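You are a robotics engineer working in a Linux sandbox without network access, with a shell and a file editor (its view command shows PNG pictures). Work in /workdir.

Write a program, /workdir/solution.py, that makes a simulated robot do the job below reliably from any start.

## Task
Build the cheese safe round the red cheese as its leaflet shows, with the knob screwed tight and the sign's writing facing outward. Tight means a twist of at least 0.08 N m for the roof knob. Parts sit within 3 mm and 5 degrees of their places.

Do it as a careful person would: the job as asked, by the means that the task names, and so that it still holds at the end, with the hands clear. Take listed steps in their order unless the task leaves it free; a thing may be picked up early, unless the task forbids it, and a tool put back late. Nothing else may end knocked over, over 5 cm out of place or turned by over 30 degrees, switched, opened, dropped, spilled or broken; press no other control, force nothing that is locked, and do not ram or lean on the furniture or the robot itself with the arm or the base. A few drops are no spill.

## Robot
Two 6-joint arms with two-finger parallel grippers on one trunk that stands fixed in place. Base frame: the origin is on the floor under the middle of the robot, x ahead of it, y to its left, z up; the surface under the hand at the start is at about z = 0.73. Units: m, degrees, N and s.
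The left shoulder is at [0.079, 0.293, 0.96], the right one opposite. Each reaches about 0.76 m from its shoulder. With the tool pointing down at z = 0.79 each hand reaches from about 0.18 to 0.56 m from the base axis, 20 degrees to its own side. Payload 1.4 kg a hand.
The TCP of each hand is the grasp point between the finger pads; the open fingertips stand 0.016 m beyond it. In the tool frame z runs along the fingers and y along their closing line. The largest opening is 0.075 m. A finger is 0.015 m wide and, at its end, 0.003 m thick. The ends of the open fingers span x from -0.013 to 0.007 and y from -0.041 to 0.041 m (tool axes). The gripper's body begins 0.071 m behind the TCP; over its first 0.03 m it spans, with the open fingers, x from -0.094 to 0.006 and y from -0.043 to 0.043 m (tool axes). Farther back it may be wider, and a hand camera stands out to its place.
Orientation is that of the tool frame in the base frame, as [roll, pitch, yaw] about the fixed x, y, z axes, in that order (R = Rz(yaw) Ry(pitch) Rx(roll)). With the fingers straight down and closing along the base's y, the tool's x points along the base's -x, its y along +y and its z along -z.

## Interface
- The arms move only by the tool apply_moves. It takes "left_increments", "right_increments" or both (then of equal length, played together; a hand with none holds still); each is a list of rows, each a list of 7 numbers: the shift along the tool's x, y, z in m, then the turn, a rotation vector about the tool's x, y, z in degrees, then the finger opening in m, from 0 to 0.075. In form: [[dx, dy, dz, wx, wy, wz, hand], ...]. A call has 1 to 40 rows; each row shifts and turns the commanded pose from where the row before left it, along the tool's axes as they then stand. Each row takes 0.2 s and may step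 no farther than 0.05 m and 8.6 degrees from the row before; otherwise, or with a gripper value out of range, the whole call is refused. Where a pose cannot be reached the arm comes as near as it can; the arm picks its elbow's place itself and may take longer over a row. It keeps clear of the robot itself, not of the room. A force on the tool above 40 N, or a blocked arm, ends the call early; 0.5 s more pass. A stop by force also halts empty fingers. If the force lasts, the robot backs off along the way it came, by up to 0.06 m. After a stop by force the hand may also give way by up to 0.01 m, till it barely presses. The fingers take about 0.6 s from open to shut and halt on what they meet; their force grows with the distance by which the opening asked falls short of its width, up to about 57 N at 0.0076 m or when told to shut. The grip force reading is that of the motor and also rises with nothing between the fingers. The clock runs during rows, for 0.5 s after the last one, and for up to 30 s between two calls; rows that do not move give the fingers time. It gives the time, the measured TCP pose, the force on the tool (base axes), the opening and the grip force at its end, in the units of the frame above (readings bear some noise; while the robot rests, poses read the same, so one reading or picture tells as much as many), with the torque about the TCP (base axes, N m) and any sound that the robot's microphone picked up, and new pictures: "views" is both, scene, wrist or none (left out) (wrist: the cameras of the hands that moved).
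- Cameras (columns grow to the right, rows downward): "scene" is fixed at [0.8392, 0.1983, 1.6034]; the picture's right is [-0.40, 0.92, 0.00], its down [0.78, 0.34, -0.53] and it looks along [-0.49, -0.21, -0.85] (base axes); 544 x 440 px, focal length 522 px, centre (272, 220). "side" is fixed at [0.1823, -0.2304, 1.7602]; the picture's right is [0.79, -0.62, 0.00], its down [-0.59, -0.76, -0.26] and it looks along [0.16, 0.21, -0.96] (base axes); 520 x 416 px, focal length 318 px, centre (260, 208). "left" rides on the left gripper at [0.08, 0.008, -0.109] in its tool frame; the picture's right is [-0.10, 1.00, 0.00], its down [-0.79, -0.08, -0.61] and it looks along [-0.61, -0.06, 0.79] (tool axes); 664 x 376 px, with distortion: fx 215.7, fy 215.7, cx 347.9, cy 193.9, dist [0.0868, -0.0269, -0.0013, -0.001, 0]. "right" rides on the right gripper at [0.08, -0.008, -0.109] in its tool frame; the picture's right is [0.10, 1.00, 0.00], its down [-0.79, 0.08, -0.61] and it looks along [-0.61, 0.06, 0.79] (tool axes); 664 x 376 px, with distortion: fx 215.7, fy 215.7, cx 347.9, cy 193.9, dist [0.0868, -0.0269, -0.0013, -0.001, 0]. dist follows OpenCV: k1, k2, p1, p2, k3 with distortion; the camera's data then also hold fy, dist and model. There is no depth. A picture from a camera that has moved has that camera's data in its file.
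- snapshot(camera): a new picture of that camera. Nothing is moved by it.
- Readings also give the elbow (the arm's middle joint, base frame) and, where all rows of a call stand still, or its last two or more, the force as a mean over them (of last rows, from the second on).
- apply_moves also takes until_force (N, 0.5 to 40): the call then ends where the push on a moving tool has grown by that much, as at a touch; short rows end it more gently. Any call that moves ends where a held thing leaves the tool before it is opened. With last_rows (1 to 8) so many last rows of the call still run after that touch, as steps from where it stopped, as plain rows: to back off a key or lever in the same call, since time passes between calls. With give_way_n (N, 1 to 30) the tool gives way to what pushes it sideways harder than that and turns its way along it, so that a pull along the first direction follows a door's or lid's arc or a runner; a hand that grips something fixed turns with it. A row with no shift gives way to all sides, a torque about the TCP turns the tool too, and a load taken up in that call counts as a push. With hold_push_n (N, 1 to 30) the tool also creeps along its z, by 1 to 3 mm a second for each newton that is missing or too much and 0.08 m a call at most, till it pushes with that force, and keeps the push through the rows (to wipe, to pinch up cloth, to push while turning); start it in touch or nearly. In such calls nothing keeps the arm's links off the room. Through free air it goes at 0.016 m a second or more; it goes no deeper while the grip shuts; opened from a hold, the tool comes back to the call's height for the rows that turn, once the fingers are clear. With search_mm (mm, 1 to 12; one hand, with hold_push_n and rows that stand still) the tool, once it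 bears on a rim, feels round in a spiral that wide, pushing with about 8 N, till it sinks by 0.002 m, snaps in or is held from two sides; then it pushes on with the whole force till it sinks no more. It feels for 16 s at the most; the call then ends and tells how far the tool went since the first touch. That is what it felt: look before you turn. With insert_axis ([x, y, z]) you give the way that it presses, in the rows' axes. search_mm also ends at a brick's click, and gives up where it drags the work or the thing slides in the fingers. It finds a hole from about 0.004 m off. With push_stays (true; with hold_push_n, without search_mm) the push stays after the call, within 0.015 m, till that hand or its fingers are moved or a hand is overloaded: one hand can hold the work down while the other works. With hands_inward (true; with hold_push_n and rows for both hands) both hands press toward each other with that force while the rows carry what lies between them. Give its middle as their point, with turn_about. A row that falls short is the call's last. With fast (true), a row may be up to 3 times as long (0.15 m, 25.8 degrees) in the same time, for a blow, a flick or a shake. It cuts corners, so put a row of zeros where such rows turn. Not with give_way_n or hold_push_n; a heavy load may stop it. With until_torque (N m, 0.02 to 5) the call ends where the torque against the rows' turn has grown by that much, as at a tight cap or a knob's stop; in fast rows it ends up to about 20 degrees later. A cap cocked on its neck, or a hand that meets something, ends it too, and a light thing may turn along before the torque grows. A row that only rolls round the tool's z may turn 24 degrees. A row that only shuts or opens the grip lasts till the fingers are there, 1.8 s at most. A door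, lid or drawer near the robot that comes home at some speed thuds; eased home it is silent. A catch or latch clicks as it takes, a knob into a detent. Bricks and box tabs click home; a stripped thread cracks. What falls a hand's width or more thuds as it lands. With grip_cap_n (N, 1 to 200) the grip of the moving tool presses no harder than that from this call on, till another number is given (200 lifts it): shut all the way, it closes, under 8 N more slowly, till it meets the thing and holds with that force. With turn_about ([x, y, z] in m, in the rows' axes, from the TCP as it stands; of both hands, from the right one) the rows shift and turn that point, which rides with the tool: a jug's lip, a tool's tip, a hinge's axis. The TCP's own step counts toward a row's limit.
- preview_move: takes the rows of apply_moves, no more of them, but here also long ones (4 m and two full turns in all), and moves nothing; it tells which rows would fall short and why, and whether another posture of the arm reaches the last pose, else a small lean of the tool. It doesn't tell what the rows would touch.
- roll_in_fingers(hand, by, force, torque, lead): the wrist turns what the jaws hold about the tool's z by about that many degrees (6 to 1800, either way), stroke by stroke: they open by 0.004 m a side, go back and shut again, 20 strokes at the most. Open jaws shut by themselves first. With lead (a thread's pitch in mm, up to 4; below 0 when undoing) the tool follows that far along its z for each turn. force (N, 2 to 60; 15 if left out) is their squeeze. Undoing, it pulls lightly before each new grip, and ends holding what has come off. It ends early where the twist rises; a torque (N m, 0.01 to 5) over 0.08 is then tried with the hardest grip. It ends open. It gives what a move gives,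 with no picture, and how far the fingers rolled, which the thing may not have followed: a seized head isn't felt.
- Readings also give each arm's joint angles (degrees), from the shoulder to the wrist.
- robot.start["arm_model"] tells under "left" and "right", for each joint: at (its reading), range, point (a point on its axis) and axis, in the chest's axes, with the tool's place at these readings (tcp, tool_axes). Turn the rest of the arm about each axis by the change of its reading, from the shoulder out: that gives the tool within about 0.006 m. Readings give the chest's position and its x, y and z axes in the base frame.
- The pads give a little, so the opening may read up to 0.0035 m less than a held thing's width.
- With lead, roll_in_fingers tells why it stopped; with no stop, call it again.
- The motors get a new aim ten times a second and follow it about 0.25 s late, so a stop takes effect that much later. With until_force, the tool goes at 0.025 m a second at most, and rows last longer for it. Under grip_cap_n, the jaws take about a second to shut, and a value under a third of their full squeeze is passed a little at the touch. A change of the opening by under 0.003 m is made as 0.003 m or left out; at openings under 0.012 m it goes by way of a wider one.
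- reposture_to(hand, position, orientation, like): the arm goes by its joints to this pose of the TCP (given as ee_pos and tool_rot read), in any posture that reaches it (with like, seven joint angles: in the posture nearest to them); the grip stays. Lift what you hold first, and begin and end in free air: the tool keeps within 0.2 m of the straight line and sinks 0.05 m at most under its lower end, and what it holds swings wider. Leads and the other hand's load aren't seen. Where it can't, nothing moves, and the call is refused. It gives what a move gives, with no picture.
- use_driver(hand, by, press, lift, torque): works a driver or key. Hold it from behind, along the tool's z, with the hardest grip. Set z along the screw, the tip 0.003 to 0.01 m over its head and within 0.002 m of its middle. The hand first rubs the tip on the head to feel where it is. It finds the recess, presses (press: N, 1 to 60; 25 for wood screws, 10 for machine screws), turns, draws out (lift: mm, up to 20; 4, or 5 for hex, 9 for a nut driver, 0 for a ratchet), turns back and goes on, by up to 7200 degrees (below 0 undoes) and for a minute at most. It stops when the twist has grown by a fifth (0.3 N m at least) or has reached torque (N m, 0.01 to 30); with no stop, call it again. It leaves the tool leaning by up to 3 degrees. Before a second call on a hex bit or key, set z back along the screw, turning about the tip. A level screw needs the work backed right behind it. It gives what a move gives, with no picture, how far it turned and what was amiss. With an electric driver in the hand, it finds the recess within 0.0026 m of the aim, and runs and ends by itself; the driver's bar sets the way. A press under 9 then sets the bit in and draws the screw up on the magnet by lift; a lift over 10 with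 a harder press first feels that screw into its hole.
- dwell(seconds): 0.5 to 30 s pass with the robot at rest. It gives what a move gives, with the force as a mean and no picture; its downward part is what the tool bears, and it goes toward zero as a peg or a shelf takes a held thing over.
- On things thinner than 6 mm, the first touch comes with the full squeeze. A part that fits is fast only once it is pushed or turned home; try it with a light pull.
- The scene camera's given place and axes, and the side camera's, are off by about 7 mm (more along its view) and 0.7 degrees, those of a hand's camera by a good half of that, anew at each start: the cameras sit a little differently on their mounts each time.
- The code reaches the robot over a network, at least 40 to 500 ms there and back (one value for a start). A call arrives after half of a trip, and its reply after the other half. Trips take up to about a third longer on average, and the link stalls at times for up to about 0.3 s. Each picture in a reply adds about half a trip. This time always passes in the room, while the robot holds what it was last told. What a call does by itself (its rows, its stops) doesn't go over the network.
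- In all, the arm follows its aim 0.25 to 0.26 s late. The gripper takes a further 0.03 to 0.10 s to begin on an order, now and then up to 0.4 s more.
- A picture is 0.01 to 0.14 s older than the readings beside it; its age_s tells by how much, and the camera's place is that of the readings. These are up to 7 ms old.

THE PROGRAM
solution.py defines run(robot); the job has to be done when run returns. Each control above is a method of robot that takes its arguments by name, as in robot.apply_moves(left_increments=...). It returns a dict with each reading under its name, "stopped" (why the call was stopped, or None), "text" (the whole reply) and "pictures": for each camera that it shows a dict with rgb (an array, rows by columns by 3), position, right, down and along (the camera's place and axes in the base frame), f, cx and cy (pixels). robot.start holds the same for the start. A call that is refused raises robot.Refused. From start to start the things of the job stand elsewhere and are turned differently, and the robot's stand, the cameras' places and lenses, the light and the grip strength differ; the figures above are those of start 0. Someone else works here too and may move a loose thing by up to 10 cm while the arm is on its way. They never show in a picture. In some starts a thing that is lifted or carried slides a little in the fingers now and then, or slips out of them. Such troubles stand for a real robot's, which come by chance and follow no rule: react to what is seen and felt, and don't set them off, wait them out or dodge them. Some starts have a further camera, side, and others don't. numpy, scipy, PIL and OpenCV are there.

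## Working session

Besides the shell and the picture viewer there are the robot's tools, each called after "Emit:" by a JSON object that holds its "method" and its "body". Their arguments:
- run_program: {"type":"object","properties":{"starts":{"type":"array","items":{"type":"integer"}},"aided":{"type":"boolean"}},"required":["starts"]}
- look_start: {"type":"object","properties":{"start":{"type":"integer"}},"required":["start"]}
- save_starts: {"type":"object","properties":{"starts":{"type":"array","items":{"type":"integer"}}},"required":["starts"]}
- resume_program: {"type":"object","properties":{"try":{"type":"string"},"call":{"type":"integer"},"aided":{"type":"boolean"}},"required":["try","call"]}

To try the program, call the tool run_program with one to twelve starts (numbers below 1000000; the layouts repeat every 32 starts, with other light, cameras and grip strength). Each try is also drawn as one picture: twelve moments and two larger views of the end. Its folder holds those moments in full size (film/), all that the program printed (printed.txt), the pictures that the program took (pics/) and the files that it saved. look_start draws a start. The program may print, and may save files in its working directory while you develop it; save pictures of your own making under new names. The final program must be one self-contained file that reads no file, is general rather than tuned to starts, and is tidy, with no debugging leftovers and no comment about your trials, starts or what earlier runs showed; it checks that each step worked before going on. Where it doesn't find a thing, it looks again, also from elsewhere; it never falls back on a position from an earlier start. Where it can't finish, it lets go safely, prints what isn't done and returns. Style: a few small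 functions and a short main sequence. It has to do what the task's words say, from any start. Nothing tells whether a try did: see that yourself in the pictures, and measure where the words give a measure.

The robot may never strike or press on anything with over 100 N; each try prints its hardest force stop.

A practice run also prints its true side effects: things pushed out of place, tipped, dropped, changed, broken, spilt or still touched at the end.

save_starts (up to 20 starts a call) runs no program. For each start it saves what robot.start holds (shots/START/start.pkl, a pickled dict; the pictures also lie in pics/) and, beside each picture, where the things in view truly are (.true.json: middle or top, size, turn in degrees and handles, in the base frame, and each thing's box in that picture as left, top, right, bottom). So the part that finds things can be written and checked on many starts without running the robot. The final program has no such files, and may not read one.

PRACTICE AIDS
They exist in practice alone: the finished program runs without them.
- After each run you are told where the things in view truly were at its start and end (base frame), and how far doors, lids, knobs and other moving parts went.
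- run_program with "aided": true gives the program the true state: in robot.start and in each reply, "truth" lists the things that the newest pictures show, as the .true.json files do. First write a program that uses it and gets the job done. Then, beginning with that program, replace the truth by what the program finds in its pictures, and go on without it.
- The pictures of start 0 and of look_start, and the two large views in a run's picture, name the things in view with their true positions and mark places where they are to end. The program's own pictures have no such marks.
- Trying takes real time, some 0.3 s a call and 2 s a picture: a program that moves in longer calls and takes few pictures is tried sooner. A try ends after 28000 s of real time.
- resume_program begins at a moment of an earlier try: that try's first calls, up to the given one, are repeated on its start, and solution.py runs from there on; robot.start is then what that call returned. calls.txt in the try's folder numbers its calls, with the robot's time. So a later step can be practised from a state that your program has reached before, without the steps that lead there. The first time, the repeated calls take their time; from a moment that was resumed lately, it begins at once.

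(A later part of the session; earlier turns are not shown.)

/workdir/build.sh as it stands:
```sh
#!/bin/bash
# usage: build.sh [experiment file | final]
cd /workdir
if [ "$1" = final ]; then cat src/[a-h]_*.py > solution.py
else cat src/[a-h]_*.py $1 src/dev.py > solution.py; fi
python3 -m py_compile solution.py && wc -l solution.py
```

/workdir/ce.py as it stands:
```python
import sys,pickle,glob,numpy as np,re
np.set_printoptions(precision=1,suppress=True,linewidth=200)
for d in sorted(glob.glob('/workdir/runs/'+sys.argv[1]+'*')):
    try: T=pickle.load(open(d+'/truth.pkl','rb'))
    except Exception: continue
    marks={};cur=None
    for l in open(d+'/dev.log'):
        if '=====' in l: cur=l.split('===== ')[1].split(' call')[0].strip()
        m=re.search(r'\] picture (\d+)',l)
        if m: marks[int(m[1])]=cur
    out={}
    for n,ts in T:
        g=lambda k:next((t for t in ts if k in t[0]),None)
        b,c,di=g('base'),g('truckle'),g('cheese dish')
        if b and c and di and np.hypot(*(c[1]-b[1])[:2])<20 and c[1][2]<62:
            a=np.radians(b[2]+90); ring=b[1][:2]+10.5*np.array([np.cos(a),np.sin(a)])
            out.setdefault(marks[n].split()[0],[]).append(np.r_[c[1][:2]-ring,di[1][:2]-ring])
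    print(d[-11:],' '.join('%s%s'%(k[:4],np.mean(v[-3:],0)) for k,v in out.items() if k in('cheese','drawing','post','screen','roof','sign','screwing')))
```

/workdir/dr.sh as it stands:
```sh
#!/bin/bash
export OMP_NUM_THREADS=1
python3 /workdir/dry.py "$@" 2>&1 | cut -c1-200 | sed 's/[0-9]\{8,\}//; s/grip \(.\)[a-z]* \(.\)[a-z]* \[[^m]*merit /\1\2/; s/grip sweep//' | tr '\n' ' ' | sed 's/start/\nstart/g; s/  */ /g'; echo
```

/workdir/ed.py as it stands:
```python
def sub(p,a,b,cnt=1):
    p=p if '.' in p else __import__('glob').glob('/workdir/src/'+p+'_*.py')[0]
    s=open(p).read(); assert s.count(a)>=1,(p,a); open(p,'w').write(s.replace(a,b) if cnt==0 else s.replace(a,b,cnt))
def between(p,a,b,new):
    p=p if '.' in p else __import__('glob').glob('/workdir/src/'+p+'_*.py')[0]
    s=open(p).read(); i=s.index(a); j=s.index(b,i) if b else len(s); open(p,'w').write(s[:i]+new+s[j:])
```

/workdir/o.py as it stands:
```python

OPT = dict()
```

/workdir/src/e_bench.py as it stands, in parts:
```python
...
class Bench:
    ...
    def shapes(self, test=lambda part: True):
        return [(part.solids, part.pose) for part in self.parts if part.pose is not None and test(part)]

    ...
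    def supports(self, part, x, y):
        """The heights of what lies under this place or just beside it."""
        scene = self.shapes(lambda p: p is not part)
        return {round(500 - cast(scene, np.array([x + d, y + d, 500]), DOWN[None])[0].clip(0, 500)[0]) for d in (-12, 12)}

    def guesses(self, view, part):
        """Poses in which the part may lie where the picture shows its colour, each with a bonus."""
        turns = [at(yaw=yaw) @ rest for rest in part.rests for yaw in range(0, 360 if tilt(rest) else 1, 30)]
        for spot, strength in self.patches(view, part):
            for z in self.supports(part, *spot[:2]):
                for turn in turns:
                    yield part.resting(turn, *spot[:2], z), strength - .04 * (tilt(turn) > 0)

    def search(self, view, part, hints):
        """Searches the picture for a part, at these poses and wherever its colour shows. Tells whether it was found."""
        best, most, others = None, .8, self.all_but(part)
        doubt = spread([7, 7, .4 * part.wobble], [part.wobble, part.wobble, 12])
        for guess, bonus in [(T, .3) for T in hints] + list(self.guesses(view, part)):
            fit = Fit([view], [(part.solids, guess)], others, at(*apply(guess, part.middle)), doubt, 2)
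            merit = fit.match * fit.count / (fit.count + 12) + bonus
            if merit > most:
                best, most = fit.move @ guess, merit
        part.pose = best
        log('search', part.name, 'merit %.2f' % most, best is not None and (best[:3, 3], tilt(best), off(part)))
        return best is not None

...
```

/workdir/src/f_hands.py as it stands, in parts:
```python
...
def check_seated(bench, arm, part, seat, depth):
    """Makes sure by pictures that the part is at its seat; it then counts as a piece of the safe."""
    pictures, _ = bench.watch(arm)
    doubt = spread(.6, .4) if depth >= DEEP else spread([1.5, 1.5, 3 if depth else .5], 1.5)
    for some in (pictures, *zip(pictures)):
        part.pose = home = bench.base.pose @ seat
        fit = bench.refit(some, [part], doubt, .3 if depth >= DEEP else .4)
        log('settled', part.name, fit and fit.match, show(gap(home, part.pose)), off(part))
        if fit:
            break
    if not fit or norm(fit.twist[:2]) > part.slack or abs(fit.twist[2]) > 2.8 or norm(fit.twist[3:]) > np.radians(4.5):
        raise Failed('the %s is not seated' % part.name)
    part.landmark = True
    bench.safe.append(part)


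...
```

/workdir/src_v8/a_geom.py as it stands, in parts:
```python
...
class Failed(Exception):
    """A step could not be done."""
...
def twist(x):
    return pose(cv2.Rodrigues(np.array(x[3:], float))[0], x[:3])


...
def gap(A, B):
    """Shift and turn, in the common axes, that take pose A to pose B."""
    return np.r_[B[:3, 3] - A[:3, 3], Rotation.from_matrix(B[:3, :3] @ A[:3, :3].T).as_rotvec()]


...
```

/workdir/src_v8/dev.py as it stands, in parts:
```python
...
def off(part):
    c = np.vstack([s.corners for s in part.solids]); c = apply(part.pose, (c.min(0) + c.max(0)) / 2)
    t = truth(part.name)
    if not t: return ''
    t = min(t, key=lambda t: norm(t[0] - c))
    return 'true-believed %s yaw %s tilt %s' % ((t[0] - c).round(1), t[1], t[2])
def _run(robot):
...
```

```bash
cd /workdir; awk '/===== cheese/,/===== post 1/' runs/029_start55/dev.log | grep -v "picture\|fit .* look\|   step" | sed 's/  */ /g; s/\(\.[0-9]\)[0-9]*/\1/g; s/true-believed/tb/; s/lag \[[^]]*\]//; s/ t [0-9.]*$//' | cut -c1-150 | head -120
```

```text
[54] ===== cheese call 54 real 119
[55] search cheese merit 0.8 False
[56] search cheese merit 0.8 False
[56] travel right spare 0.0 8 False
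[57] right 8 rows tool [-189.9 -257.0 208.3]  F [ 2. -0.5 0.2] w 75.0
[58] search cheese merit 1.0 (array([-204.8, -321.3, 4.4]), np.float64(24.6), 'tb [-1.4 -0. 4.4] yaw 17.0 tilt 24')
[58] grip cheese right [-0. 0. 38.] lean 0 head -64 -60 merit 29
[58] travel left spare 0.0 11 False
[59] left 11 rows tool [-79.9 267.9 157. ]  F [-1.5 -1.6 0. ] w 0.0
[59] travel right spare 0.0 12 False
[60] right 12 rows tool [-207.4 -336.1 80.5 ]  F [-0.3 0.1 1.4] w 75.0
[61] fit 23 refit:cheese m 0.8 n 78 s 0.9 [0.1 1.3 2.4 0. 0.1 0.9]
[61] hover cheese [0.2 1.3 2.4 0. 0.1 0.9] tb [-1.5 -1.4 2. ] yaw 17.0 tilt 24
[62] right 6 rows tool [-208.1 -334.8 42.8]  F [-2.6 1.9 2.4] w 75.0
[63] right 9 rows tool [-208.2 -335.7 41.8 ]  F [ 1. -2.9 -0.2] w 75.0
[65] right 9 rows tool [-207.7 -334.3 41.7]  F [-1.1 -0.1 2.6] w 75.0
[66] right 3 rows {'grip_cap_n': 4.5} tool [-208.1 -334.8 41.7]  F [-0.2 0. -1.2] w 54.9
[66] gripped cheese 54.9
[68] right 6 rows tool [-208.3 -335.8 73.5]  F [ 1. -0.6 -2. ] w 54.9
[69] follow 26 cheese m 0.8 [ 0.0 -1.0 0.7 -0.3 -0.0 -0.0] tb [-0.9 -1.2 0.8] yaw 17.0 tilt 23 0.8/91 0.8/88 0.5/84 0.1/75 0.8/88 0.7/85
[69] travel right spare 0.0 20 False
[70] right 20 rows tool [-39.6 45.3 103.2]  F [0.4 0.9 0.4] w 54.9
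[71] right 1 rows tool [-39.4 45.6 102.9]  F [ 0.5 -0.5 0.9] w 54.9
[72] right 9 rows tool [-39.3 44.5 96.3]  F [ 1.5 0.2 -0.8] w 54.9
[73] fit 27 refit:base m 0.7 n 423 s 0.2 [-0.1 0.0 -0. -0. 0. 0.0]
[74] fit 28 watch m 0.5 n 334 s 0.4 [-0.0 -0.1 -0.0 -0.0 0.1 -0.0]
[74] follow 27 cheese m 0.5 [ 0.0 0.1 0.3 -0.0 -0.1 0.0] tb [-0.1 0.6 1. ] yaw 20.0 tilt 2 0.5/122 0.5/123 0.2/107 0.2/65 0.5/111 0.5/105
[75] right 13 rows tool [-37.7 43.1 83.9]  F [ 4.9 3.1 -1.5] w 54.9
[76] right 2 rows tool [-39.3 44.4 78.7]  F [-5.3 -3. -0.9] w 54.9
[77] right 2 rows tool [-38.1 43.5 74.6]  F [ 0.5 0.5 -0.3] w 54.9
[78] right 1 rows tool [-38.0 43.5 74.4]  F [0.2 0.1 1.8] w 54.9
[78] sink [ 0.9 0.0 -0.4 0.1 -0.3 0.0] level -7 tb [-1.6 0.9 1.4] yaw 20.0 tilt 2
[78] tried 1.0
[79] right 1 rows tool [-38.0 43.4 74.8 ]  F [ 0. -0.9 0.3] w 54.9
[80] right 3 rows tool [-38.1 43.7 75.3]  F [-2.2 -0.9 -0.2] w 74.9
[81] right 8 rows tool [-39.8 42.4 114.5]  F [-1.2 0.5 -1.5] w 74.9
[82] fit 29 refit:base m 0.8 n 443 s 0.1 [-0.0 -0.0 -0. -0. 0. -0.0]
[82] fit 29 refit:cheese m 0.8 n 41 s 1.8 [-1.3 2.3 -0.1 0.2 0.3 0.1]
[82] settled cheese 0.8 [-1.4 2.4 -0.1 0.2 0.3 0.1] tb [ 1.6 -1.4 0.1] yaw 20.0 tilt 0
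[82] trouble the cheese is not seated
[83] left 3 rows tool [-81.2 268.9 156.3]  F [ 0.5 -0.3 -0.2] w 21.1
[84] left 6 rows tool [-83.5 269.7 196.7]  F [-3.8 0. -2. ] w 21.1
[85] left 9 rows tool [-82.4 269.9 199.3]  F [-0.8 -0.5 -1. ] w 21.1
[86] right 3 rows tool [-39.3 42.5 115.2]  F [-0.1 0.2 -0.8] w 74.9
[87] right 6 rows tool [-40.8 41.5 156.7]  F [-1.9 -0.4 -0.7] w 74.9
[88] right 9 rows tool [-40.1 42.2 161.4 ]  F [-3.7 -2. -0.4] w 74.9
[89] base [-38.1 43.3 -0. -0. 0. 0.5] [([-49.0, 44.0, 24.0], -90.0, 0)]
[90] search cheese merit 1.0 (array([-37.8, 43.1, 54.9]), np.float64(10.1), 'tb [ -2.7 3.5 -16.6] yaw 20.0 tilt 0')
[90] grip cheese right [ 0. -0. 38.] lean 0 head 121 121 merit 29
[90] travel left spare 0.0 2 False
[91] left 2 rows tool [-80.3 269.7 161.3]  F [-0.1 -1. 1.2] w 21.1
[92] left 3 rows tool [-79.7 269.6 160.3]  F [ 0. -0.5 0.7] w 0.0
[92] travel right spare 0.0 30 False
[93] right 30 rows tool [-33.0 36.3 134.7 ]  F [-8.4 -5.5 -1.4] w 74.9
[94] fit 32 refit:cheese m 0.7 n 51 s 3.0 [ 3.6 -7.0 -5.0 -9.4 5.9 0.8]
[94] hover cheese [ 5.3 -4.2 -5.2 -9.4 5.9 0.8] tb [ -6.3 10.6 -11.6] yaw 20.0 tilt 0
[94] trouble the right arm cannot reach
[95] left 3 rows tool [-80.2 269.9 159.8]  F [ 1. -0.6 0.6] w 21.1
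[96] left 6 rows tool [-80.6 270.1 199.1 ]  F [ 0.2 -0.9 -1.4] w 21.1
[97] left 9 rows tool [-80.9 271.8 202.1]  F [-0.2 -0.9 -0.5] w 21.1
[98] right 3 rows tool [-31.7 35.3 135.0]  F [-0.4 -0.1 0.5] w 74.9
[99] right 6 rows tool [-31.0 35.1 168.6]  F [5.2 3.2 1.2] w 74.9
[100] right 9 rows tool [-31.9 35. 169.5]  F [3.3 0.9 0.3] w 74.9
[101] base [-38.5 43.6 -0. -0. 0. 0.5] [([-49.0, 44.0, 24.0], -90.0, 0)]
[102] search cheese merit 0.8 (array([-30.3, 36.1 , 52.7]), np.float64(8.8), 'tb [ -6.6 11. -14.5] yaw 20.0 tilt 0')
[102] grip cheese right [-0. -0. 38.] lean 0 head 90 121 merit 29
[102] travel left spare 0.0 2 False
[103] left 2 rows tool [-75.0 269.4 164.7]  F [ 3.9 -1.1 1.1] w 21.1
[104] left 3 rows tool [-75.7 269.0 162.9]  F [0.6 0.6 1.3] w 0.0
[104] travel right spare 0.0 6 False
[105] right 6 rows tool [-33.1 29.8 126.3 ]  F [5.3 2.9 0.3] w 74.9
[106] fit 35 refit:cheese m 0.7 n 48 s 1.8 [-4.6 -2.6 -2.8 5.9 -3.2 -0.8]
[106] hover cheese [-5.6 -4.3 -3.2 5.9 -3.2 -0.8] tb [ -1.9 13.6 -11.7] yaw 20.0 tilt 0
[106] travel right spare 0.0 3 False
[107] right 3 rows tool [-38.4 25.9 125.2 ]  F [ 8.1 5.8 -0.1] w 74.9
[108] fit 36 refit:cheese m 0.7 n 70 s 1.3 [-1.7 -0.8 -0.9 8.0 -4.4 -0.2]
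[108] hover cheese [-3.0 -3.0 -1.9 8.0 -4.4 -0.2] tb [ -0.1 14.4 -10.8] yaw 20.0 tilt 0
[109] right 6 rows tool [-43.4 24.3 83.6]  F [-0.5 -0.1 0.7] w 74.9
[110] right 9 rows tool [-40.8 24.0 86.5]  F [0.5 0.8 0.4] w 74.9
[112] right 9 rows tool [-41.2 22.1 83.3]  F [ 1.3 1. -0.4] w 74.9
[113] right 3 rows {'grip_cap_n': 4.5} tool [-40.2 23.0 85.3]  F [-0.4 -0.1 0.3] w 45.8
[113] gripped cheese 45.8
[113] trouble the fingers missed the cheese
[114] left 3 rows tool [-76.3 268.8 162.2]  F [-0.4 0.3 0.8] w 21.1
[115] left 8 rows tool [-75.7 268.3 204.3]  F [-0.9 -0.1 -1.3] w 21.1
[116] left 9 rows tool [-76.8 267.7 207.2]  F [ 0.3 -0.3 -0.6] w 21.1
[117] right 3 rows tool [-39.9 22.3 85.7]  F [-0.3 -0.5 0.2] w 66.6
[118] right 8 rows tool [-41.6 22.3 126.7]  F [-2.2 -0.2 -1.5] w 66.6
[119] right 9 rows tool [-41.5 22.0 130.2]  F [ 0.3 -0.2 0.1] w 66.6
[120] base [-38.3 43.5 -0. -0. 0. 0.4] [([-49.0, 44.0, 24.0], -90.0, 0)]
[121] search cheese merit 1.0 (array([-34.1, 61.7, 28.8]), np.float64(7.1), 'tb [ -2.4 -11. 9.3] yaw 33.0 tilt 0')
[121] grip cheese
[121] trouble no way to hold the cheese
[122] left 3 rows tool [-76.4 268.1 207.4]  F [-0.9 -0.3 0. ] w 42.0
[123] left 8 rows tool [-76.2 267.1 249.7]  F [-0.5 0.3 -2.2] w 42.0
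[124] left 9 rows tool [-76.6 267.0 251.3]  F [-1.6 1.3 -1.4] w 42.0
[125] right 3 rows tool [-41.9 22.5 130.1]  F [ 0.3 -1.1 0.1] w 75.0
[126] right 6 rows tool [-42.8 22.6 170.5]  F [-1.9 0. -1.5] w 75.0
[127] right 9 rows tool [-42.9 22.9 174. ]  F [-0.4 -0.4 -0.2] w 75.0
[128] base [-38.5 43.6 -0. -0. 0. 0.4] [([-49.0, 44.0, 24.0], -90.0, 0)]
[129] search cheese merit 1.0 (array([-33.7, 56.2, 29.4 ]), np.float64(4.8), 'tb [-1.7 -7.3 8.7] yaw 33.0 tilt 0')
[129] grip cheese
[129] trouble no way to hold the cheese
[130] left 3 rows tool [-76.7 267.6 251.4]  F [-1.3 0.3 0.3] w 63.1
[131] left 6 rows tool [-76.6 266.0 296.7]  F [3.3 0.4 1.3] w 63.1
[132] left 9 rows tool [-76.5 266.9 295.6 ]  F [ 2. -0.2 1. ] w 63.1
[133] right 3 rows tool [-42.0 22.3 174.2]  F [-0.6 -0.8 -0.7] w 75.0
[134] right 6 rows tool [-43.4 22.1 215.2]  F [-0.6 -0.8 -0.9] w 75.0
[135] right 9 rows tool [-43.5 21.0 218.8]  F [-0.7 0.1 -0.2] w 75.0
[136] base [-38.4 43.4 -0. -0. 0. 0.5 ] [([-49.0, 44.0, 24.0], -90.0, 0)]
[137] search cheese merit 0.9 (array([-34.3, 52.9, 30.6]), np.float64(6.8), 'tb [-0.9 -5.1 7.5] yaw 33.0 tilt 0')
[137] grip cheese right [-1. 1. 38.] lean 10 head 145 120 merit 20
[137] travel left spare 0.0 6 False
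[138] left 6 rows tool [-79.2 269.8 165. ]  F [2.2 0.3 2. ] w 63.1
[139] left 3 rows tool [-79.5 270.0 163.6]  F [1. 0.2 0.4] w 0.0
[139] travel right spare 0.0 12 False
[140] right 12 rows tool [-32.6 56.9 110.9]  F [-0.5 -1.1 0.7] w 75.0
[141] fit 44 refit:cheese m 0.8 n 52 s 2.6 [-1.8 -6.0 5.9 4.7 -0.8 -0.4]
[141] hover cheese [-2.0 -7.4 6.1 4.7 -0.8 -0.4] tb [0.9 1. 1.6] yaw 33.0 tilt 0
[141] travel right spare 0.0 2 False
```

```bash
cd /workdir; grep -n "^\[19[0-7]\]" runs/029_start48/dev.log | sed 's/  */ /g; s/\(\.[0-9]\)[0-9]*/\1/g; s/true-believed/tb/' | cut -c1-220
```

```text
418:[190] left 2 rows tool [ -1.1 131.6 110.8] lag [ 1.6 -1.3 4.7] F [11. -4.7 1.1] w 23.2 t 389.0
419:[191] left 3 rows tool [ -0.8 131.9 110.1] lag [ 1.9 -1.0 3.9] F [ 0.7 -0.5 -0.4] w 44.1 t 390.6
420:[192] left 8 rows tool [ 0.7 130.5 161.6] lag [ 1.6 -1.2 6.8] F [-5.5 1.6 -1.8] w 44.1 t 393.1
421:[193] picture 57 left
422:[193] fit 57 look m 0.7 n 571 s 0.4 [-0.2 0.3 0.2 -0.0 -0.0 0.0]
423:[193] fit 57 refit:base m 0.6 n 490 s 2.2 [-0.8 -0.1 -0. 0. -0. -1.0]
424:[193] fit 57 refit:post m 0.7 n 159 s 1.0 [ 0.0 0.3 -0.4 -0.1 0.1 0.0]
425:[193] settled post 0.7 [-0. 0.2 -0.4 -0.1 0.1 0.0] tb [0.1 1.3 1.2] yaw 179.0 tilt 0
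426:[193] ===== post 3 call 193 real 373
427:[193] grip post left [ 0. 0. 82.] lean 25 head -0 -2 merit 34
428:[193] travel left spare 0.0 25 False
429:[194] !! apply_moves stopped in row 17 (left hand): the force on the tool passed its limit at 40 N (the readings are from after the stop); the commanded pose is now the measured one ['stops so far: 1, the hardest at 
430:[194] !! stopped at [ 35.0 219.9 170.3] F [12.8 -4.6 2.4]
431:[194] trouble stopped in row 17 (left hand): the force on the tool passed its limit at 40 N (the readings are from after the stop); the commanded pose is now the measured one
432:[195] !! apply_moves None ['stops so far: 1, the hardest at 40 N']
433:[195] left 3 rows tool [ 35.0 221.0 174.1] lag [0. 1.2 3.9] F [-3.4 1.7 -0.5] w 65.4 t 404.9
434:[196] !! apply_moves None ['stops so far: 1, the hardest at 40 N']
435:[196] left 6 rows tool [ 30.3 223.3 209.3] lag [0.4 0.2 0.1] F [-10.2 4.3 -3.8] w 65.4 t 407.0
436:[197] !! apply_moves None ['stops so far: 1, the hardest at 40 N']
437:[197] left 9 rows tool [ 30.2 223.1 213.0] lag [0.3 0.0 4.1] F [11.9 -4.5 2.9] w 65.4 t 409.6
```

```bash
cd /workdir; cat > e2.py <<'E'
from ed import *
sub('e','''"""The heights of what lies under this place or just beside it."""
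        scene = self.shapes(lambda p: p is not part)''','''"""The heights of what lies under this place or just beside it, the hollow dish apart."""
        scene = self.shapes(lambda p: p not in (part, self.dish))''')
sub('e',"""        for guess, bonus in [(T, .3) for T in hints] + list(self.guesses(view, part)):
""","""        guesses = list(self.guesses(view, part))
        hinted = [(T, max([.3] + [bonus + .03 for guess, bonus in guesses if norm(gap(guess, T)[:2]) < 30])) for T in hints]
        for guess, bonus in hinted + guesses:
""")
sub('f',"""    if not fit or norm(fit.twist[:2]) > part.slack or abs(fit.twist[2]) > 2.8 or norm(fit.twist[3:]) > np.radians(4.5):
        raise Failed('the %s is not seated' % part.name)
    part.landmark = True
""","""    part.landmark = fit is not None and abs(fit.twist[2]) < 2.8 and norm(fit.twist[3:]) < np.radians(4.5)
    if not part.landmark or norm(fit.twist[:2]) > part.slack:
        raise Failed('the %s is not seated' % part.name)
""")
E
python3 e2.py; ./build.sh o.py; export OMP_NUM_THREADS=1; (ERR=9 ./dr.sh 16 5 > /tmp/d1.txt &); ERR=0 ./dr.sh 31 2 > /tmp/d2.txt; sleep 15; cat /tmp/d1.txt /tmp/d2.txt
```

```text
1549 solution.py

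start 31 [535. -72. 730.] dr27 kl22 drag [-57.53 69.21 0. ] bl35 cr25 pl31 pl33 pl34 pl34 sl30 sl33 sl34 sl34 rr35 kr35 right 45 112 -42 sl25 sim 739 s, 125 pictures, cpu 82 s 
start 2 [535. -22. 730.] dr24 drag [-57.53 69.21 0. ] bl36 cr24 pl32 pl33 pl34 pl34 sl31 sl34 sl35 sl34 rr34 kl23 left 25 49 -112 sl23 sim 700 s, 118 pictures, cpu 79 s 
```

```bash
cd /workdir; sleep 20; cat /tmp/d1.txt; cat o.py
```

```text
start 16 [ 535. -122. 730.] dr27 drag [-57.53 69.21 0. ] bl31 cr26 pl30 pl26 pl33 pl33 sl27 sl31 sl34 sl34 rr35 kr23 right 30 105 -42 sl30 sim 716 s, 120 pictures, cpu 92 s 
start 5 [535. 28. 730.] dr22 kr37 drag [-57.53 69.21 0. ] bl36 cr23 pl32 pl33 pl34 pl33 sl22 sl34 sl35 sl34 rr33 kr33 left 15 49 -105 sl30 sim 726 s, 125 pictures, cpu 89 s 

OPT = dict()
```

Emit:
{"method": "run_program", "body": {"starts": [80,34,37,55,86,71,56,53], "aided": true}}

```text
start 80: the program ran to its end; ended at 1473 s after 702 calls; force stops 0; side effects: none; picture: runs/032_start80/film.png
truly, at the start (base frame, m): corner post middle [0.605, 0.185, 0.802], turned -90.0 degrees; corner post middle [0.605, 0.127, 0.802], turned 0.0 degrees; corner post middle [0.605, 0.069, 0.802], turned -90.0 degrees; corner post middle [0.605, 0.011, 0.802], turned -180.0 degrees; fly screen middle [0.365, 0.13, 0.79], turned -90.0 degrees; fly screen middle [0.411, 0.13, 0.79], turned -90.0 degrees; fly screen middle [0.457, 0.13, 0.79], turned -90.0 degrees; fly screen middle [0.503, 0.13, 0.79], turned -90.0 degrees; cheese dish middle [0.39, -0.275, 0.75], turned -90.0 degrees; waxed cheese truckle middle [0.45, -0.47, 0.751], turned -62.0 degrees; cheese safe roof middle [0.565, -0.34, 0.763], turned -90.0 degrees; slate sign middle [0.36, -0.005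, 0.765], turned -90.0 degrees; roof knob middle [0.314, -0.038, 0.745], turned -130.0 degrees; green work board middle [0.49, -0.11, 0.745], turned -90.0 degrees; cheese safe base middle [0.525, -0.122, 0.754], turned -90.0 degrees
truly, at the end (base frame, m): corner post middle [0.534, 0.012, 0.808], turned 179.0 degrees; corner post middle [0.408, -0.109, 0.808], turned -1.0 degrees; corner post middle [0.411, 0.015, 0.808], turned -91.0 degrees; corner post middle [0.531, -0.112, 0.808], turned 89.0 degrees; fly screen middle [0.409, -0.047, 0.811], turned -92.0 degrees; fly screen middle [0.473, 0.013, 0.811], turned -2.0 degrees; fly screen middle [0.469, -0.111, 0.811], turned -2.0 degrees; fly screen middle [0.533, -0.051, 0.811], turned -92.0 degrees; cheese dish middle [0.472, -0.05, 0.774], turned -89.0 degrees; waxed cheese truckle middle [0.471, -0.051, 0.789], turned -62.0 degrees; cheese safe roof middle [0.471, -0.049, 0.871], turned -92.0 degrees; slate sign middle [0.383, -0.047, 0.771], turned -91.0 degrees; roof knob middle [0.471, -0.049, 0.886], turned -102.0 degrees; cheese safe base middle [0.46, -0.048, 0.754], turned -91.0 degrees; green work board middle [0.49, -0.11, 0.745], turned -90.0 degrees
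Trouble: the right arm cannot reach.
Trouble: the knob is not where it was.

start 34: the program ran to its end; ended at 1238 s after 614 calls; force stops 0; side effects: none; picture: runs/032_start34/film.png
truly, at the start (base frame, m): corner post middle [0.605, 0.285, 0.802], turned -90.0 degrees; corner post middle [0.605, 0.227, 0.802], turned 0.0 degrees; corner post middle [0.605, 0.169, 0.802], turned -90.0 degrees; corner post middle [0.605, 0.111, 0.802], turned -180.0 degrees; fly screen middle [0.365, 0.23, 0.79], turned -90.0 degrees; fly screen middle [0.411, 0.23, 0.79], turned -90.0 degrees; fly screen middle [0.457, 0.23, 0.79], turned -90.0 degrees; fly screen middle [0.503, 0.23, 0.79], turned -90.0 degrees; cheese dish middle [0.376, -0.184, 0.75], turned 175.0 degrees; waxed cheese truckle middle [0.356, -0.362, 0.756], turned 85.0 degrees; cheese safe roof middle [0.565, -0.24, 0.763], turned -90.0 degrees; slate sign middle [0.36, 0.095, 0.765], turned -90.0 degrees; roof knob middle [0.318, 0.129, 0.745], turned 168.0 degrees; cheese safe base middle [0.525, -0.022, 0.754], turned -90.0 degrees; green work board middle [0.49, -0.01, 0.745], turned -90.0 degrees
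truly, at the end (base frame, m): corner post middle [0.534, 0.112, 0.808], turned -180.0 degrees; corner post middle [0.409, -0.012, 0.808], turned 1.0 degrees; corner post middle [0.409, 0.112, 0.808], turned -91.0 degrees; corner post middle [0.533, -0.012, 0.808], turned 90.0 degrees; fly screen middle [0.409, 0.051, 0.811], turned -91.0 degrees; fly screen middle [0.472, 0.112, 0.811], turned -1.0 degrees; fly screen middle [0.471, -0.012, 0.811], turned -1.0 degrees; fly screen middle [0.533, 0.05, 0.811], turned -91.0 degrees; cheese dish middle [0.472, 0.049, 0.774], turned 177.0 degrees; waxed cheese truckle middle [0.472, 0.049, 0.789], turned 90.0 degrees; cheese safe roof middle [0.471, 0.05, 0.871], turned -91.0 degrees; slate sign middle [0.383, 0.049, 0.771], turned -90.0 degrees; roof knob middle [0.471, 0.05, 0.886], turned 168.0 degrees; cheese safe base middle [0.461, 0.05, 0.754], turned -90.0 degrees; green work board middle [0.49, -0.01, 0.745], turned -90.0 degrees

start 37: the program ran to its end; ended at 1386 s after 610 calls; force stops 0; side effects: none; picture: runs/032_start37/film.png
truly, at the start (base frame, m): corner post middle [0.605, 0.335, 0.802], turned -90.0 degrees; corner post middle [0.605, 0.277, 0.802], turned 0.0 degrees; corner post middle [0.605, 0.219, 0.802], turned -90.0 degrees; corner post middle [0.605, 0.161, 0.802], turned 180.0 degrees; fly screen middle [0.365, 0.28, 0.79], turned -90.0 degrees; fly screen middle [0.411, 0.28, 0.79], turned -90.0 degrees; fly screen middle [0.457, 0.28, 0.79], turned -90.0 degrees; fly screen middle [0.503, 0.28, 0.79], turned -90.0 degrees; cheese dish middle [0.401, -0.114, 0.75], turned 77.0 degrees; waxed cheese truckle middle [0.365, -0.32, 0.751], turned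 -85.0 degrees; cheese safe roof middle [0.565, -0.19, 0.763], turned -90.0 degrees; slate sign middle [0.36, 0.145, 0.765], turned -90.0 degrees; roof knob middle [0.358, -0.018, 0.755], turned -23.0 degrees; cheese safe base middle [0.524, 0.028, 0.754], turned -90.0 degrees; green work board middle [0.49, 0.04, 0.745], turned -90.0 degrees
truly, at the end (base frame, m): corner post middle [0.534, 0.163, 0.808], turned -180.0 degrees; corner post middle [0.409, 0.039, 0.808], turned 0.0 degrees; corner post middle [0.41, 0.163, 0.808], turned -90.0 degrees; corner post middle [0.533, 0.039, 0.808], turned 90.0 degrees; fly screen middle [0.409, 0.102, 0.811], turned -91.0 degrees; fly screen middle [0.472, 0.163, 0.811], turned -1.0 degrees; fly screen middle [0.47, 0.039, 0.811], turned -1.0 degrees; fly screen middle [0.533, 0.1, 0.811], turned -91.0 degrees; cheese dish middle [0.472, 0.1, 0.774], turned 78.0 degrees; waxed cheese truckle middle [0.471, 0.102, 0.789], turned -88.0 degrees; cheese safe roof middle [0.471, 0.101, 0.871], turned -91.0 degrees; slate sign middle [0.382, 0.101, 0.771], turned -90.0 degrees; roof knob middle [0.471, 0.101, 0.886], turned -28.0 degrees; cheese safe base middle [0.461, 0.101, 0.754], turned -90.0 degrees; green work board middle [0.49, 0.04, 0.745], turned -90.0 degrees; cheese safe leaflet middle [0.773, -0.014, 0.863], turned -90.0 degrees

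start 55: the program ran to its end; ended at 1748 s after 745 calls; force stops 0; side effects: none; picture: runs/032_start55/film.png
truly, at the start (base frame, m): corner post middle [0.555, 0.235, 0.802], turned -90.0 degrees; corner post middle [0.555, 0.177, 0.802], turned 0.0 degrees; corner post middle [0.555, 0.119, 0.802], turned -90.0 degrees; corner post middle [0.555, 0.061, 0.802], turned -180.0 degrees; fly screen middle [0.315, 0.18, 0.79], turned -90.0 degrees; fly screen middle [0.361, 0.18, 0.79], turned -90.0 degrees; fly screen middle [0.407, 0.18, 0.79], turned -90.0 degrees; fly screen middle [0.453, 0.18, 0.79], turned -90.0 degrees; cheese dish middle [0.326, -0.17, 0.75], turned -173.0 degrees; waxed cheese truckle middle [0.277, -0.402, 0.758], turned 17.0 degrees; cheese safe roof middle [0.515, -0.29, 0.763], turned -90.0 degrees; slate sign middle [0.31, 0.045, 0.765], turned -90.0 degrees; roof knob middle [0.31, -0.052, 0.755], turned 101.0 degrees; cheese safe base middle [0.475, -0.072, 0.754], turned -90.0 degrees; green work board middle [0.44, -0.06, 0.745], turned -90.0 degrees; cheese safe leaflet middle [0.724, -0.002, 0.863], turned -91.0 degrees
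truly, at the end (base frame, m): corner post middle [0.509, 0.033, 0.808], turned -179.0 degrees; corner post middle [0.386, -0.093, 0.808], turned 1.0 degrees; corner post middle [0.385, 0.031, 0.808], turned -89.0 degrees; corner post middle [0.511, -0.091, 0.808], turned 91.0 degrees; fly screen middle [0.386, -0.03, 0.811], turned -90.0 degrees; fly screen middle [0.448, 0.032, 0.811], turned 0.0 degrees; fly screen middle [0.448, -0.092, 0.811], turned 0.0 degrees; fly screen middle [0.51, -0.03, 0.811], turned -90.0 degrees; cheese dish middle [0.449, -0.031, 0.774], turned -173.0 degrees; waxed cheese truckle middle [0.449, -0.029, 0.789], turned 50.0 degrees; cheese safe roof middle [0.448, -0.03, 0.871], turned -90.0 degrees; slate sign middle [0.359, -0.032, 0.771], turned -89.0 degrees; roof knob middle [0.448, -0.03, 0.886], turned 101.0 degrees; cheese safe base middle [0.437, -0.03, 0.754], turned -89.0 degrees; green work board middle [0.44, -0.06, 0.745], turned -90.0 degrees; cheese safe leaflet middle [0.724, -0.002, 0.863], turned -91.0 degrees
Trouble: the fingertip does not go into the socket.
Trouble: the fingertip does not go into the socket.
Trouble: the fingertip does not go into the socket.

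start 86: the program ran to its end; ended at 1338 s after 674 calls; force stops 0; side effects: none; picture: runs/032_start86/film.png
truly, at the start (base frame, m): corner post middle [0.555, 0.235, 0.802], turned -90.0 degrees; corner post middle [0.555, 0.177, 0.802], turned 0.0 degrees; corner post middle [0.555, 0.119, 0.802], turned -90.0 degrees; corner post middle [0.555, 0.061, 0.802], turned -180.0 degrees; fly screen middle [0.315, 0.18, 0.79], turned -90.0 degrees; fly screen middle [0.361, 0.18, 0.79], turned -90.0 degrees; fly screen middle [0.407, 0.18, 0.79], turned -90.0 degrees; fly screen middle [0.453, 0.18, 0.79], turned -90.0 degrees; cheese dish middle [0.326, -0.245, 0.75], turned 87.0 degrees; waxed cheese truckle middle [0.382, -0.422, 0.751], turned -32.0 degrees; cheese safe roof middle [0.515, -0.29, 0.763], turned -90.0 degrees; slate sign middle [0.31, 0.045, 0.765], turned -90.0 degrees; roof knob middle [0.279, -0.019, 0.755], turned 20.0 degrees; cheese safe base middle [0.475, -0.072, 0.754], turned -90.0 degrees; green work board middle [0.44, -0.06, 0.745], turned -90.0 degrees
truly, at the end (base frame, m): corner post middle [0.508, 0.033, 0.808], turned -180.0 degrees; corner post middle [0.384, -0.091, 0.808], turned 0.0 degrees; corner post middle [0.384, 0.033, 0.808], turned -90.0 degrees; corner post middle [0.508, -0.091, 0.808], turned 90.0 degrees; fly screen middle [0.384, -0.028, 0.811], turned -91.0 degrees; fly screen middle [0.447, 0.033, 0.811], turned -1.0 degrees; fly screen middle [0.445, -0.091, 0.811], turned -1.0 degrees; fly screen middle [0.508, -0.03, 0.811], turned -91.0 degrees; cheese dish middle [0.446, -0.03, 0.774], turned 94.0 degrees; waxed cheese truckle middle [0.446, -0.03, 0.789],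 turned -32.0 degrees; cheese safe roof middle [0.446, -0.029, 0.871], turned -91.0 degrees; slate sign middle [0.357, -0.03, 0.771], turned -90.0 degrees; roof knob middle [0.446, -0.029, 0.886], turned 28.0 degrees; cheese safe base middle [0.435, -0.029, 0.754], turned -90.0 degrees; green work board middle [0.44, -0.06, 0.745], turned -90.0 degrees
Trouble: the cheese is not seated.

start 71: the program ran to its end; ended at 1567 s after 697 calls; force stops 0; side effects: none; picture: runs/032_start71/film.png
truly, at the start (base frame, m): corner post middle [0.605, 0.285, 0.802], turned -90.0 degrees; corner post middle [0.605, 0.227, 0.802], turned 0.0 degrees; corner post middle [0.605, 0.169, 0.802], turned -90.0 degrees; corner post middle [0.605, 0.111, 0.802], turned -180.0 degrees; fly screen middle [0.365, 0.23, 0.79], turned -90.0 degrees; fly screen middle [0.411, 0.23, 0.79], turned -90.0 degrees; fly screen middle [0.457, 0.23, 0.79], turned -90.0 degrees; fly screen middle [0.503, 0.23, 0.79], turned -90.0 degrees; cheese dish middle [0.39, -0.175, 0.75], turned -90.0 degrees; waxed cheese truckle middle [0.366, -0.322, 0.761], turned 6.0 degrees; cheese safe roof middle [0.565, -0.24, 0.763], turned -90.0 degrees; slate sign middle [0.36, 0.095, 0.765], turned -90.0 degrees; roof knob middle [0.329, -0.098, 0.755], turned 20.0 degrees; green work board middle [0.49, -0.01, 0.745], turned -90.0 degrees; cheese safe base middle [0.524, -0.022, 0.754], turned -90.0 degrees
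truly, at the end (base frame, m): corner post middle [0.534, 0.112, 0.808], turned 180.0 degrees; corner post middle [0.408, -0.011, 0.808], turned 0.0 degrees; corner post middle [0.41, 0.113, 0.808], turned -90.0 degrees; corner post middle [0.532, -0.012, 0.808], turned 90.0 degrees; fly screen middle [0.409, 0.052, 0.811], turned -91.0 degrees; fly screen middle [0.473, 0.112, 0.811], turned -1.0 degrees; fly screen middle [0.47, -0.012, 0.811], turned -1.0 degrees; fly screen middle [0.533, 0.049, 0.811], turned -91.0 degrees; cheese dish middle [0.473, 0.049, 0.774], turned -91.0 degrees; waxed cheese truckle middle [0.471, 0.049, 0.789], turned 9.0 degrees; cheese safe roof middle [0.471, 0.05, 0.871], turned -92.0 degrees; slate sign middle [0.382, 0.051, 0.771], turned -90.0 degrees; roof knob middle [0.471, 0.05, 0.886], turned 17.0 degrees; cheese safe base middle [0.461, 0.05, 0.754], turned -90.0 degrees; green work board middle [0.49, -0.01, 0.745], turned -90.0 degrees
Trouble: the cheese is not seated.

start 56: the program ran to its end; ended at 1426 s after 684 calls; force stops 0; side effects: none; picture: runs/032_start56/film.png
truly, at the start (base frame, m): corner post middle [0.505, 0.185, 0.802], turned -90.0 degrees; corner post middle [0.505, 0.127, 0.802], turned 0.0 degrees; corner post middle [0.505, 0.069, 0.802], turned -90.0 degrees; corner post middle [0.505, 0.011, 0.802], turned -180.0 degrees; fly screen middle [0.265, 0.13, 0.79], turned -90.0 degrees; fly screen middle [0.311, 0.13, 0.79], turned -90.0 degrees; fly screen middle [0.357, 0.13, 0.79], turned -90.0 degrees; fly screen middle [0.403, 0.13, 0.79], turned -90.0 degrees; cheese dish middle [0.29, -0.275, 0.75], turned -90.0 degrees; waxed cheese truckle middle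 [0.317, -0.48, 0.751], turned -168.0 degrees; cheese safe roof middle [0.465, -0.34, 0.763], turned -90.0 degrees; slate sign middle [0.26, -0.005, 0.765], turned -90.0 degrees; roof knob middle [0.228, -0.117, 0.755], turned 102.0 degrees; cheese safe base middle [0.425, -0.122, 0.754], turned -90.0 degrees; green work board middle [0.39, -0.11, 0.745], turned -90.0 degrees; red napkin middle [0.615, 0.398, 0.747], its own corners [[0.594, 0.502, 0.731], [0.522, 0.385, 0.735], [0.606, 0.254, 0.756], [0.717, 0.454, 0.731]], 35% lying open
truly, at the end (base frame, m): corner post middle [0.498, -0.061, 0.808], turned -180.0 degrees; corner post middle [0.373, -0.184, 0.808], turned 0.0 degrees; corner post middle [0.373, -0.06, 0.808], turned -90.0 degrees; corner post middle [0.497, -0.184, 0.808], turned 90.0 degrees; fly screen middle [0.373, -0.121, 0.811], turned -91.0 degrees; fly screen middle [0.436, -0.06, 0.811], turned -1.0 degrees; fly screen middle [0.434, -0.184, 0.811], turned 179.0 degrees; fly screen middle [0.497, -0.123, 0.811], turned -91.0 degrees; cheese dish middle [0.436, -0.123, 0.774], turned -91.0 degrees; waxed cheese truckle middle [0.435, -0.124, 0.789], turned -168.0 degrees; cheese safe roof middle [0.435, -0.122, 0.871], turned -91.0 degrees; slate sign middle [0.346, -0.122, 0.771], turned -90.0 degrees; roof knob middle [0.435, -0.122, 0.886], turned 66.0 degrees; cheese safe base middle [0.425, -0.122, 0.754], turned -90.0 degrees; green work board middle [0.39, -0.11, 0.745], turned -90.0 degrees

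start 53: the program ran to its end; ended at 1808 s after 743 calls; force stops 0; side effects: none; picture: runs/032_start53/film.png
truly, at the start (base frame, m): corner post middle [0.555, 0.335, 0.802], turned -90.0 degrees; corner post middle [0.555, 0.277, 0.802], turned 0.0 degrees; corner post middle [0.555, 0.219, 0.802], turned -90.0 degrees; corner post middle [0.555, 0.161, 0.802], turned -180.0 degrees; fly screen middle [0.315, 0.28, 0.79], turned -90.0 degrees; fly screen middle [0.361, 0.28, 0.79], turned -90.0 degrees; fly screen middle [0.407, 0.28, 0.79], turned -90.0 degrees; fly screen middle [0.453, 0.28, 0.79], turned -90.0 degrees; cheese dish middle [0.34, -0.125, 0.75], turned -90.0 degrees; waxed cheese truckle middle [0.351, -0.331, 0.751], turned -100.0 degrees; cheese safe roof middle [0.515, -0.19, 0.763], turned -90.0 degrees; slate sign middle [0.31, 0.145, 0.765], turned -90.0 degrees; roof knob middle [0.318, -0.024, 0.755], turned -90.0 degrees; cheese safe base middle [0.475, 0.028, 0.754], turned -90.0 degrees; green work board middle [0.44, 0.04, 0.745], turned -90.0 degrees
truly, at the end (base frame, m): corner post middle [0.507, 0.135, 0.808], turned -179.0 degrees; corner post middle [0.383, 0.01, 0.808], turned 0.0 degrees; corner post middle [0.383, 0.134, 0.808], turned -89.0 degrees; corner post middle [0.507, 0.011, 0.808], turned 91.0 degrees; fly screen middle [0.383, 0.072, 0.811], turned -90.0 degrees; fly screen middle [0.445, 0.134, 0.811], turned 0.0 degrees; fly screen middle [0.445, 0.01, 0.811], turned 0.0 degrees; fly screen middle [0.507, 0.072, 0.811], turned -90.0 degrees; cheese dish middle [0.446, 0.071, 0.774], turned -93.0 degrees; waxed cheese truckle middle [0.445, 0.07, 0.789], turned -104.0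 degrees; cheese safe roof middle [0.445, 0.072, 0.871], turned -90.0 degrees; slate sign middle [0.357, 0.071, 0.771], turned -89.0 degrees; roof knob middle [0.445, 0.072, 0.886], turned -54.0 degrees; cheese safe base middle [0.435, 0.072, 0.754], turned -89.0 degrees; green work board middle [0.44, 0.04, 0.745], turned -90.0 degrees
Trouble: the fingertip does not go into the socket.
Trouble: the fingertip does not go into the socket.
Trouble: the fingertip does not go into the socket.
```

```bash
cd /workdir; for s in 55 53; do awk '/===== drawing/,/===== cheese/' runs/032_start$s/dev.log | grep "hooked\|moved\|base \[\|drag\|grip " | sed 's/  */ /g; s/\(\.[0-9]\)[0-9]*/\1/g' | cut -c1-100 | tr '\n' ';'; echo; done; grep -h "hooked" runs/032_start{80,34,37,86,71}/dev.log | sed 's/  */ /g; s/\(\.[0-9]\)[0-9]*/\1/g' | tr '\n' ';'; echo; ./sm.sh 032_start80; python3 ce.py 032 | sed 's/  */ /g' | awk '{print $1, $(NF-4),$(NF-3),$(NF-2),$(NF-1),$NF}'
```

```text
[41] drag [-28.7 34.5 0. ];[43] grip base left [-63. 63. 44.] lean 5 head -45 -45 merit 36;[49] hooked 1 [ 0.2 -0.7 4.8];[50] hooked 2 [ 0.5 -0.4 4.5];[51] hooked 3 [ 0.6 -0.4 4.5];[52] hooked 4 [ 0.2 -0.8 4.4];[59] base [-0.2 -0.0 0. -0. 0. 0.1] [([-11.0, 0.0, 24.0], -90.0, 0)];[59] drag [-28.6 34.5 0. ];[61] grip base left [-63. 63. 44.] lean 5 head -45 -45 merit 36;[67] hooked 1 [ 0.6 -0.3 4.9];[68] hooked 2 [ 0.1 -0.5 4.4];[69] hooked 3 [0.7 0.0 4.3];[70] hooked 4 [ 0.6 -0.2 4.2];[77] base [-0.4 0.1 0. -0. 0. 0.1] [([-11.0, 1.0, 24.0], -90.0, 0)];[77] drag [-28.4 34.2 0. ];[79] grip base left [-63. 63. 44.] lean 5 head -45 -45 merit 36;[85] hooked 1 [ 0.8 -0.1 5.4];[86] hooked 2 [ 0.4 -0.1 5.0];[87] hooked 3 [ 0.4 -0.4 5.0];[88] hooked 4 [ 0.2 -0.4 4.4];[95] base [-0.4 0.2 -0. -0. 0. 0.1] [([-11.0, 1.0, 24.0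], -90.0, 0)];[95] drag [-28.4 34.2 0. ];[97] grip base left [-63. 63. 44.] lean 5 head -45 -45 merit 36;[103] hooked 1 [-1.0 -0.0 0.9 ];[104] moved [-38.1 43.3];[108] base [-37.0 41.6 -0. -0. 0. 0.9] [([-48.0, 42.0, 24.0], -89.0, 0)];
[68] drag [-28.8 34.6 0. ];[70] grip base left [-63. 63. 44.] lean 5 head -45 -45 merit 36;[76] hooked 1 [ 1.0 -0.4 4.9];[77] hooked 2 [ 0.8 -0.9 4.8];[78] hooked 3 [ 0.9 -0.2 4.7 ];[79] hooked 4 [ 0.6 -0.5 4.4];[86] base [-0.3 -0.1 -0. -0. 0. 0.1 ] [([-11.0, 0.0, 24.0], -90.0, 0)];[86] drag [-28.7 34.5 0. ];[88] grip base left [-63. 63. 44.] lean 5 head -45 -45 merit 36;[93] hooked 1 [0.5 0.0 5.0];[94] hooked 2 [ 0.5 -0.0 4.8];[95] hooked 3 [ 0.4 -0.4 4.8];[96] hooked 4 [0.5 0.0 4.6 ];[103] base [-0.6 0.1 -0. -0. 0. 0.1] [([-11.0, 1.0, 24.0], -90.0, 0)];[103] drag [-28.4 34.1 0. ];[105] grip base left [-63. 63. 44.] lean 5 head -45 -45 merit 36;[111] hooked 1 [ 1.4 -1.2 4.9];[112] hooked 2 [ 1.2 -1.6 4.9];[113] hooked 3 [ 0.8 -2.3 4.8];[114] hooked 4 [ 1.5 -1.3 4.4];[121] base [-0.9 0.5 -0. -0. 0. 0.2] [([-12.0, 1.0, 24.0], -90.0, 0)];[121] drag [-28.1 33.8 0. ];[123] grip base left [-63. 63. 44.] lean 5 head -45 -45 merit 36;[129] hooked 1 [0.5 1.1 3.5];[130] hooked 2 [-0.1 1.2 1.6];[131] moved [-40.6 45.2];[135] base [-39.9 43.7 -0. 0. 0. 0.6] [([-51.0, 44.0, 24.0], -89.0, 0)];
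[51] hooked 1 [-0.3 -0.2 2.1];[52] hooked 2 [0.4 0.3 1.0];[50] hooked 1 [0.4 0.2 1.6];[76] hooked 1 [-0.4 0.6 0.2];[53] hooked 1 [-1.3 -0.5 -0.5];[43] hooked 1 [-0.2 0.0 1.9];
looking round@0
dish@13 -1 s0.9(-1.7 -0.1 -0.3) tb[-0. 0.2 0.3]t0
making room@43
drawing the base near@43
cheese@58 1 1 s0.7(-1.0 -0.6 -0.1) tb[0.8 -0.7 0.7]t0
post 1@91 R0.2 15 15 -0 s0.8(-0.6 -0.3 0.4) tb[-0.5 0.4 0.3]t0
post 2@132 R0.1 -1 s0.6(-0.2 -0.2 0.0) tb[0.3 0.3 0.7]t0
post 3@164 R0.4 -1 s0.6(-0.0 0.1 0.2) tb[-0.1 0.7 0.5]t0
post 4@196 R-0.5 -0 s0.6(0.2 -0.2 0.2) tb[0.1 -0.1 0.5]t0
screen 1@228 R-1.2 94 96 94 96 96 R-1.4 -3 s0.8(0.1 -0.0 -0.0) tb[0.5 -0.4 0.1]t0
screen 2@292 R-0.9 96 -2 s0.7(0.7 -0.0 0.1) tb[-0.5 -0.1 -0.1]t0
screen 3@331 R0.4 -2 s0.8(0.0 -0.4 -0.0) tb[0.9 0. 0. ]t0
screen 4@366 R0.4 95 95 95 94 -2 s0.8(0.4 -0.0 -0.2) tb[-0.4 0.5 0.2]t0
roof@418 0 s0.7(-0.0 0.7 0.1) tb[-0.1 -0.5 -0.7]t0
knob@446 !!@452 the right arm cannot reach; !!@464 the knob is not where it was; -0 s0.8(-0.2 0.9 0.2) tb[-0. 0.1 -0.3]t0
screwing@499 k18.2 8 1 13 7 9 11 6 7 7 11 7 7 6 10 12 9 k16.3 11 11 12 8 10 10 8 12 7 5 9 10 8 14 7 9 k14.4 11 8 7 5 5 8 13 7 11 5 7 9 3 10 8 5 k12.9 6 9 6 9 9 47 k11.7 40
sign@665 F143:-6.4 R0.2 -1 s0.4(0.2 0.2 0.4) tb[0.8 -0.1 -0.5]t0
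clear@700
end real 1381 s cpu 208@702
032_start34 0.5 -1. 0.5 -1. ]
032_start37 sign[-0.8 1. 0.5 -1. ]
032_start53 -1.2] sign[-0.2 -2.2 0.8 -1.2]
032_start55 sign[ 1.5 0.8 1.5 -1.2]
032_start56 sign[-0.5 -2. 0.5 -1. ]
032_start71 sign[-0.5 -1. 1.2 -1. ]
032_start80 sign[ 0.5 -2.8 1.5 -1.8]
032_start86 0.5 -1. 0.5 -1. ]
```

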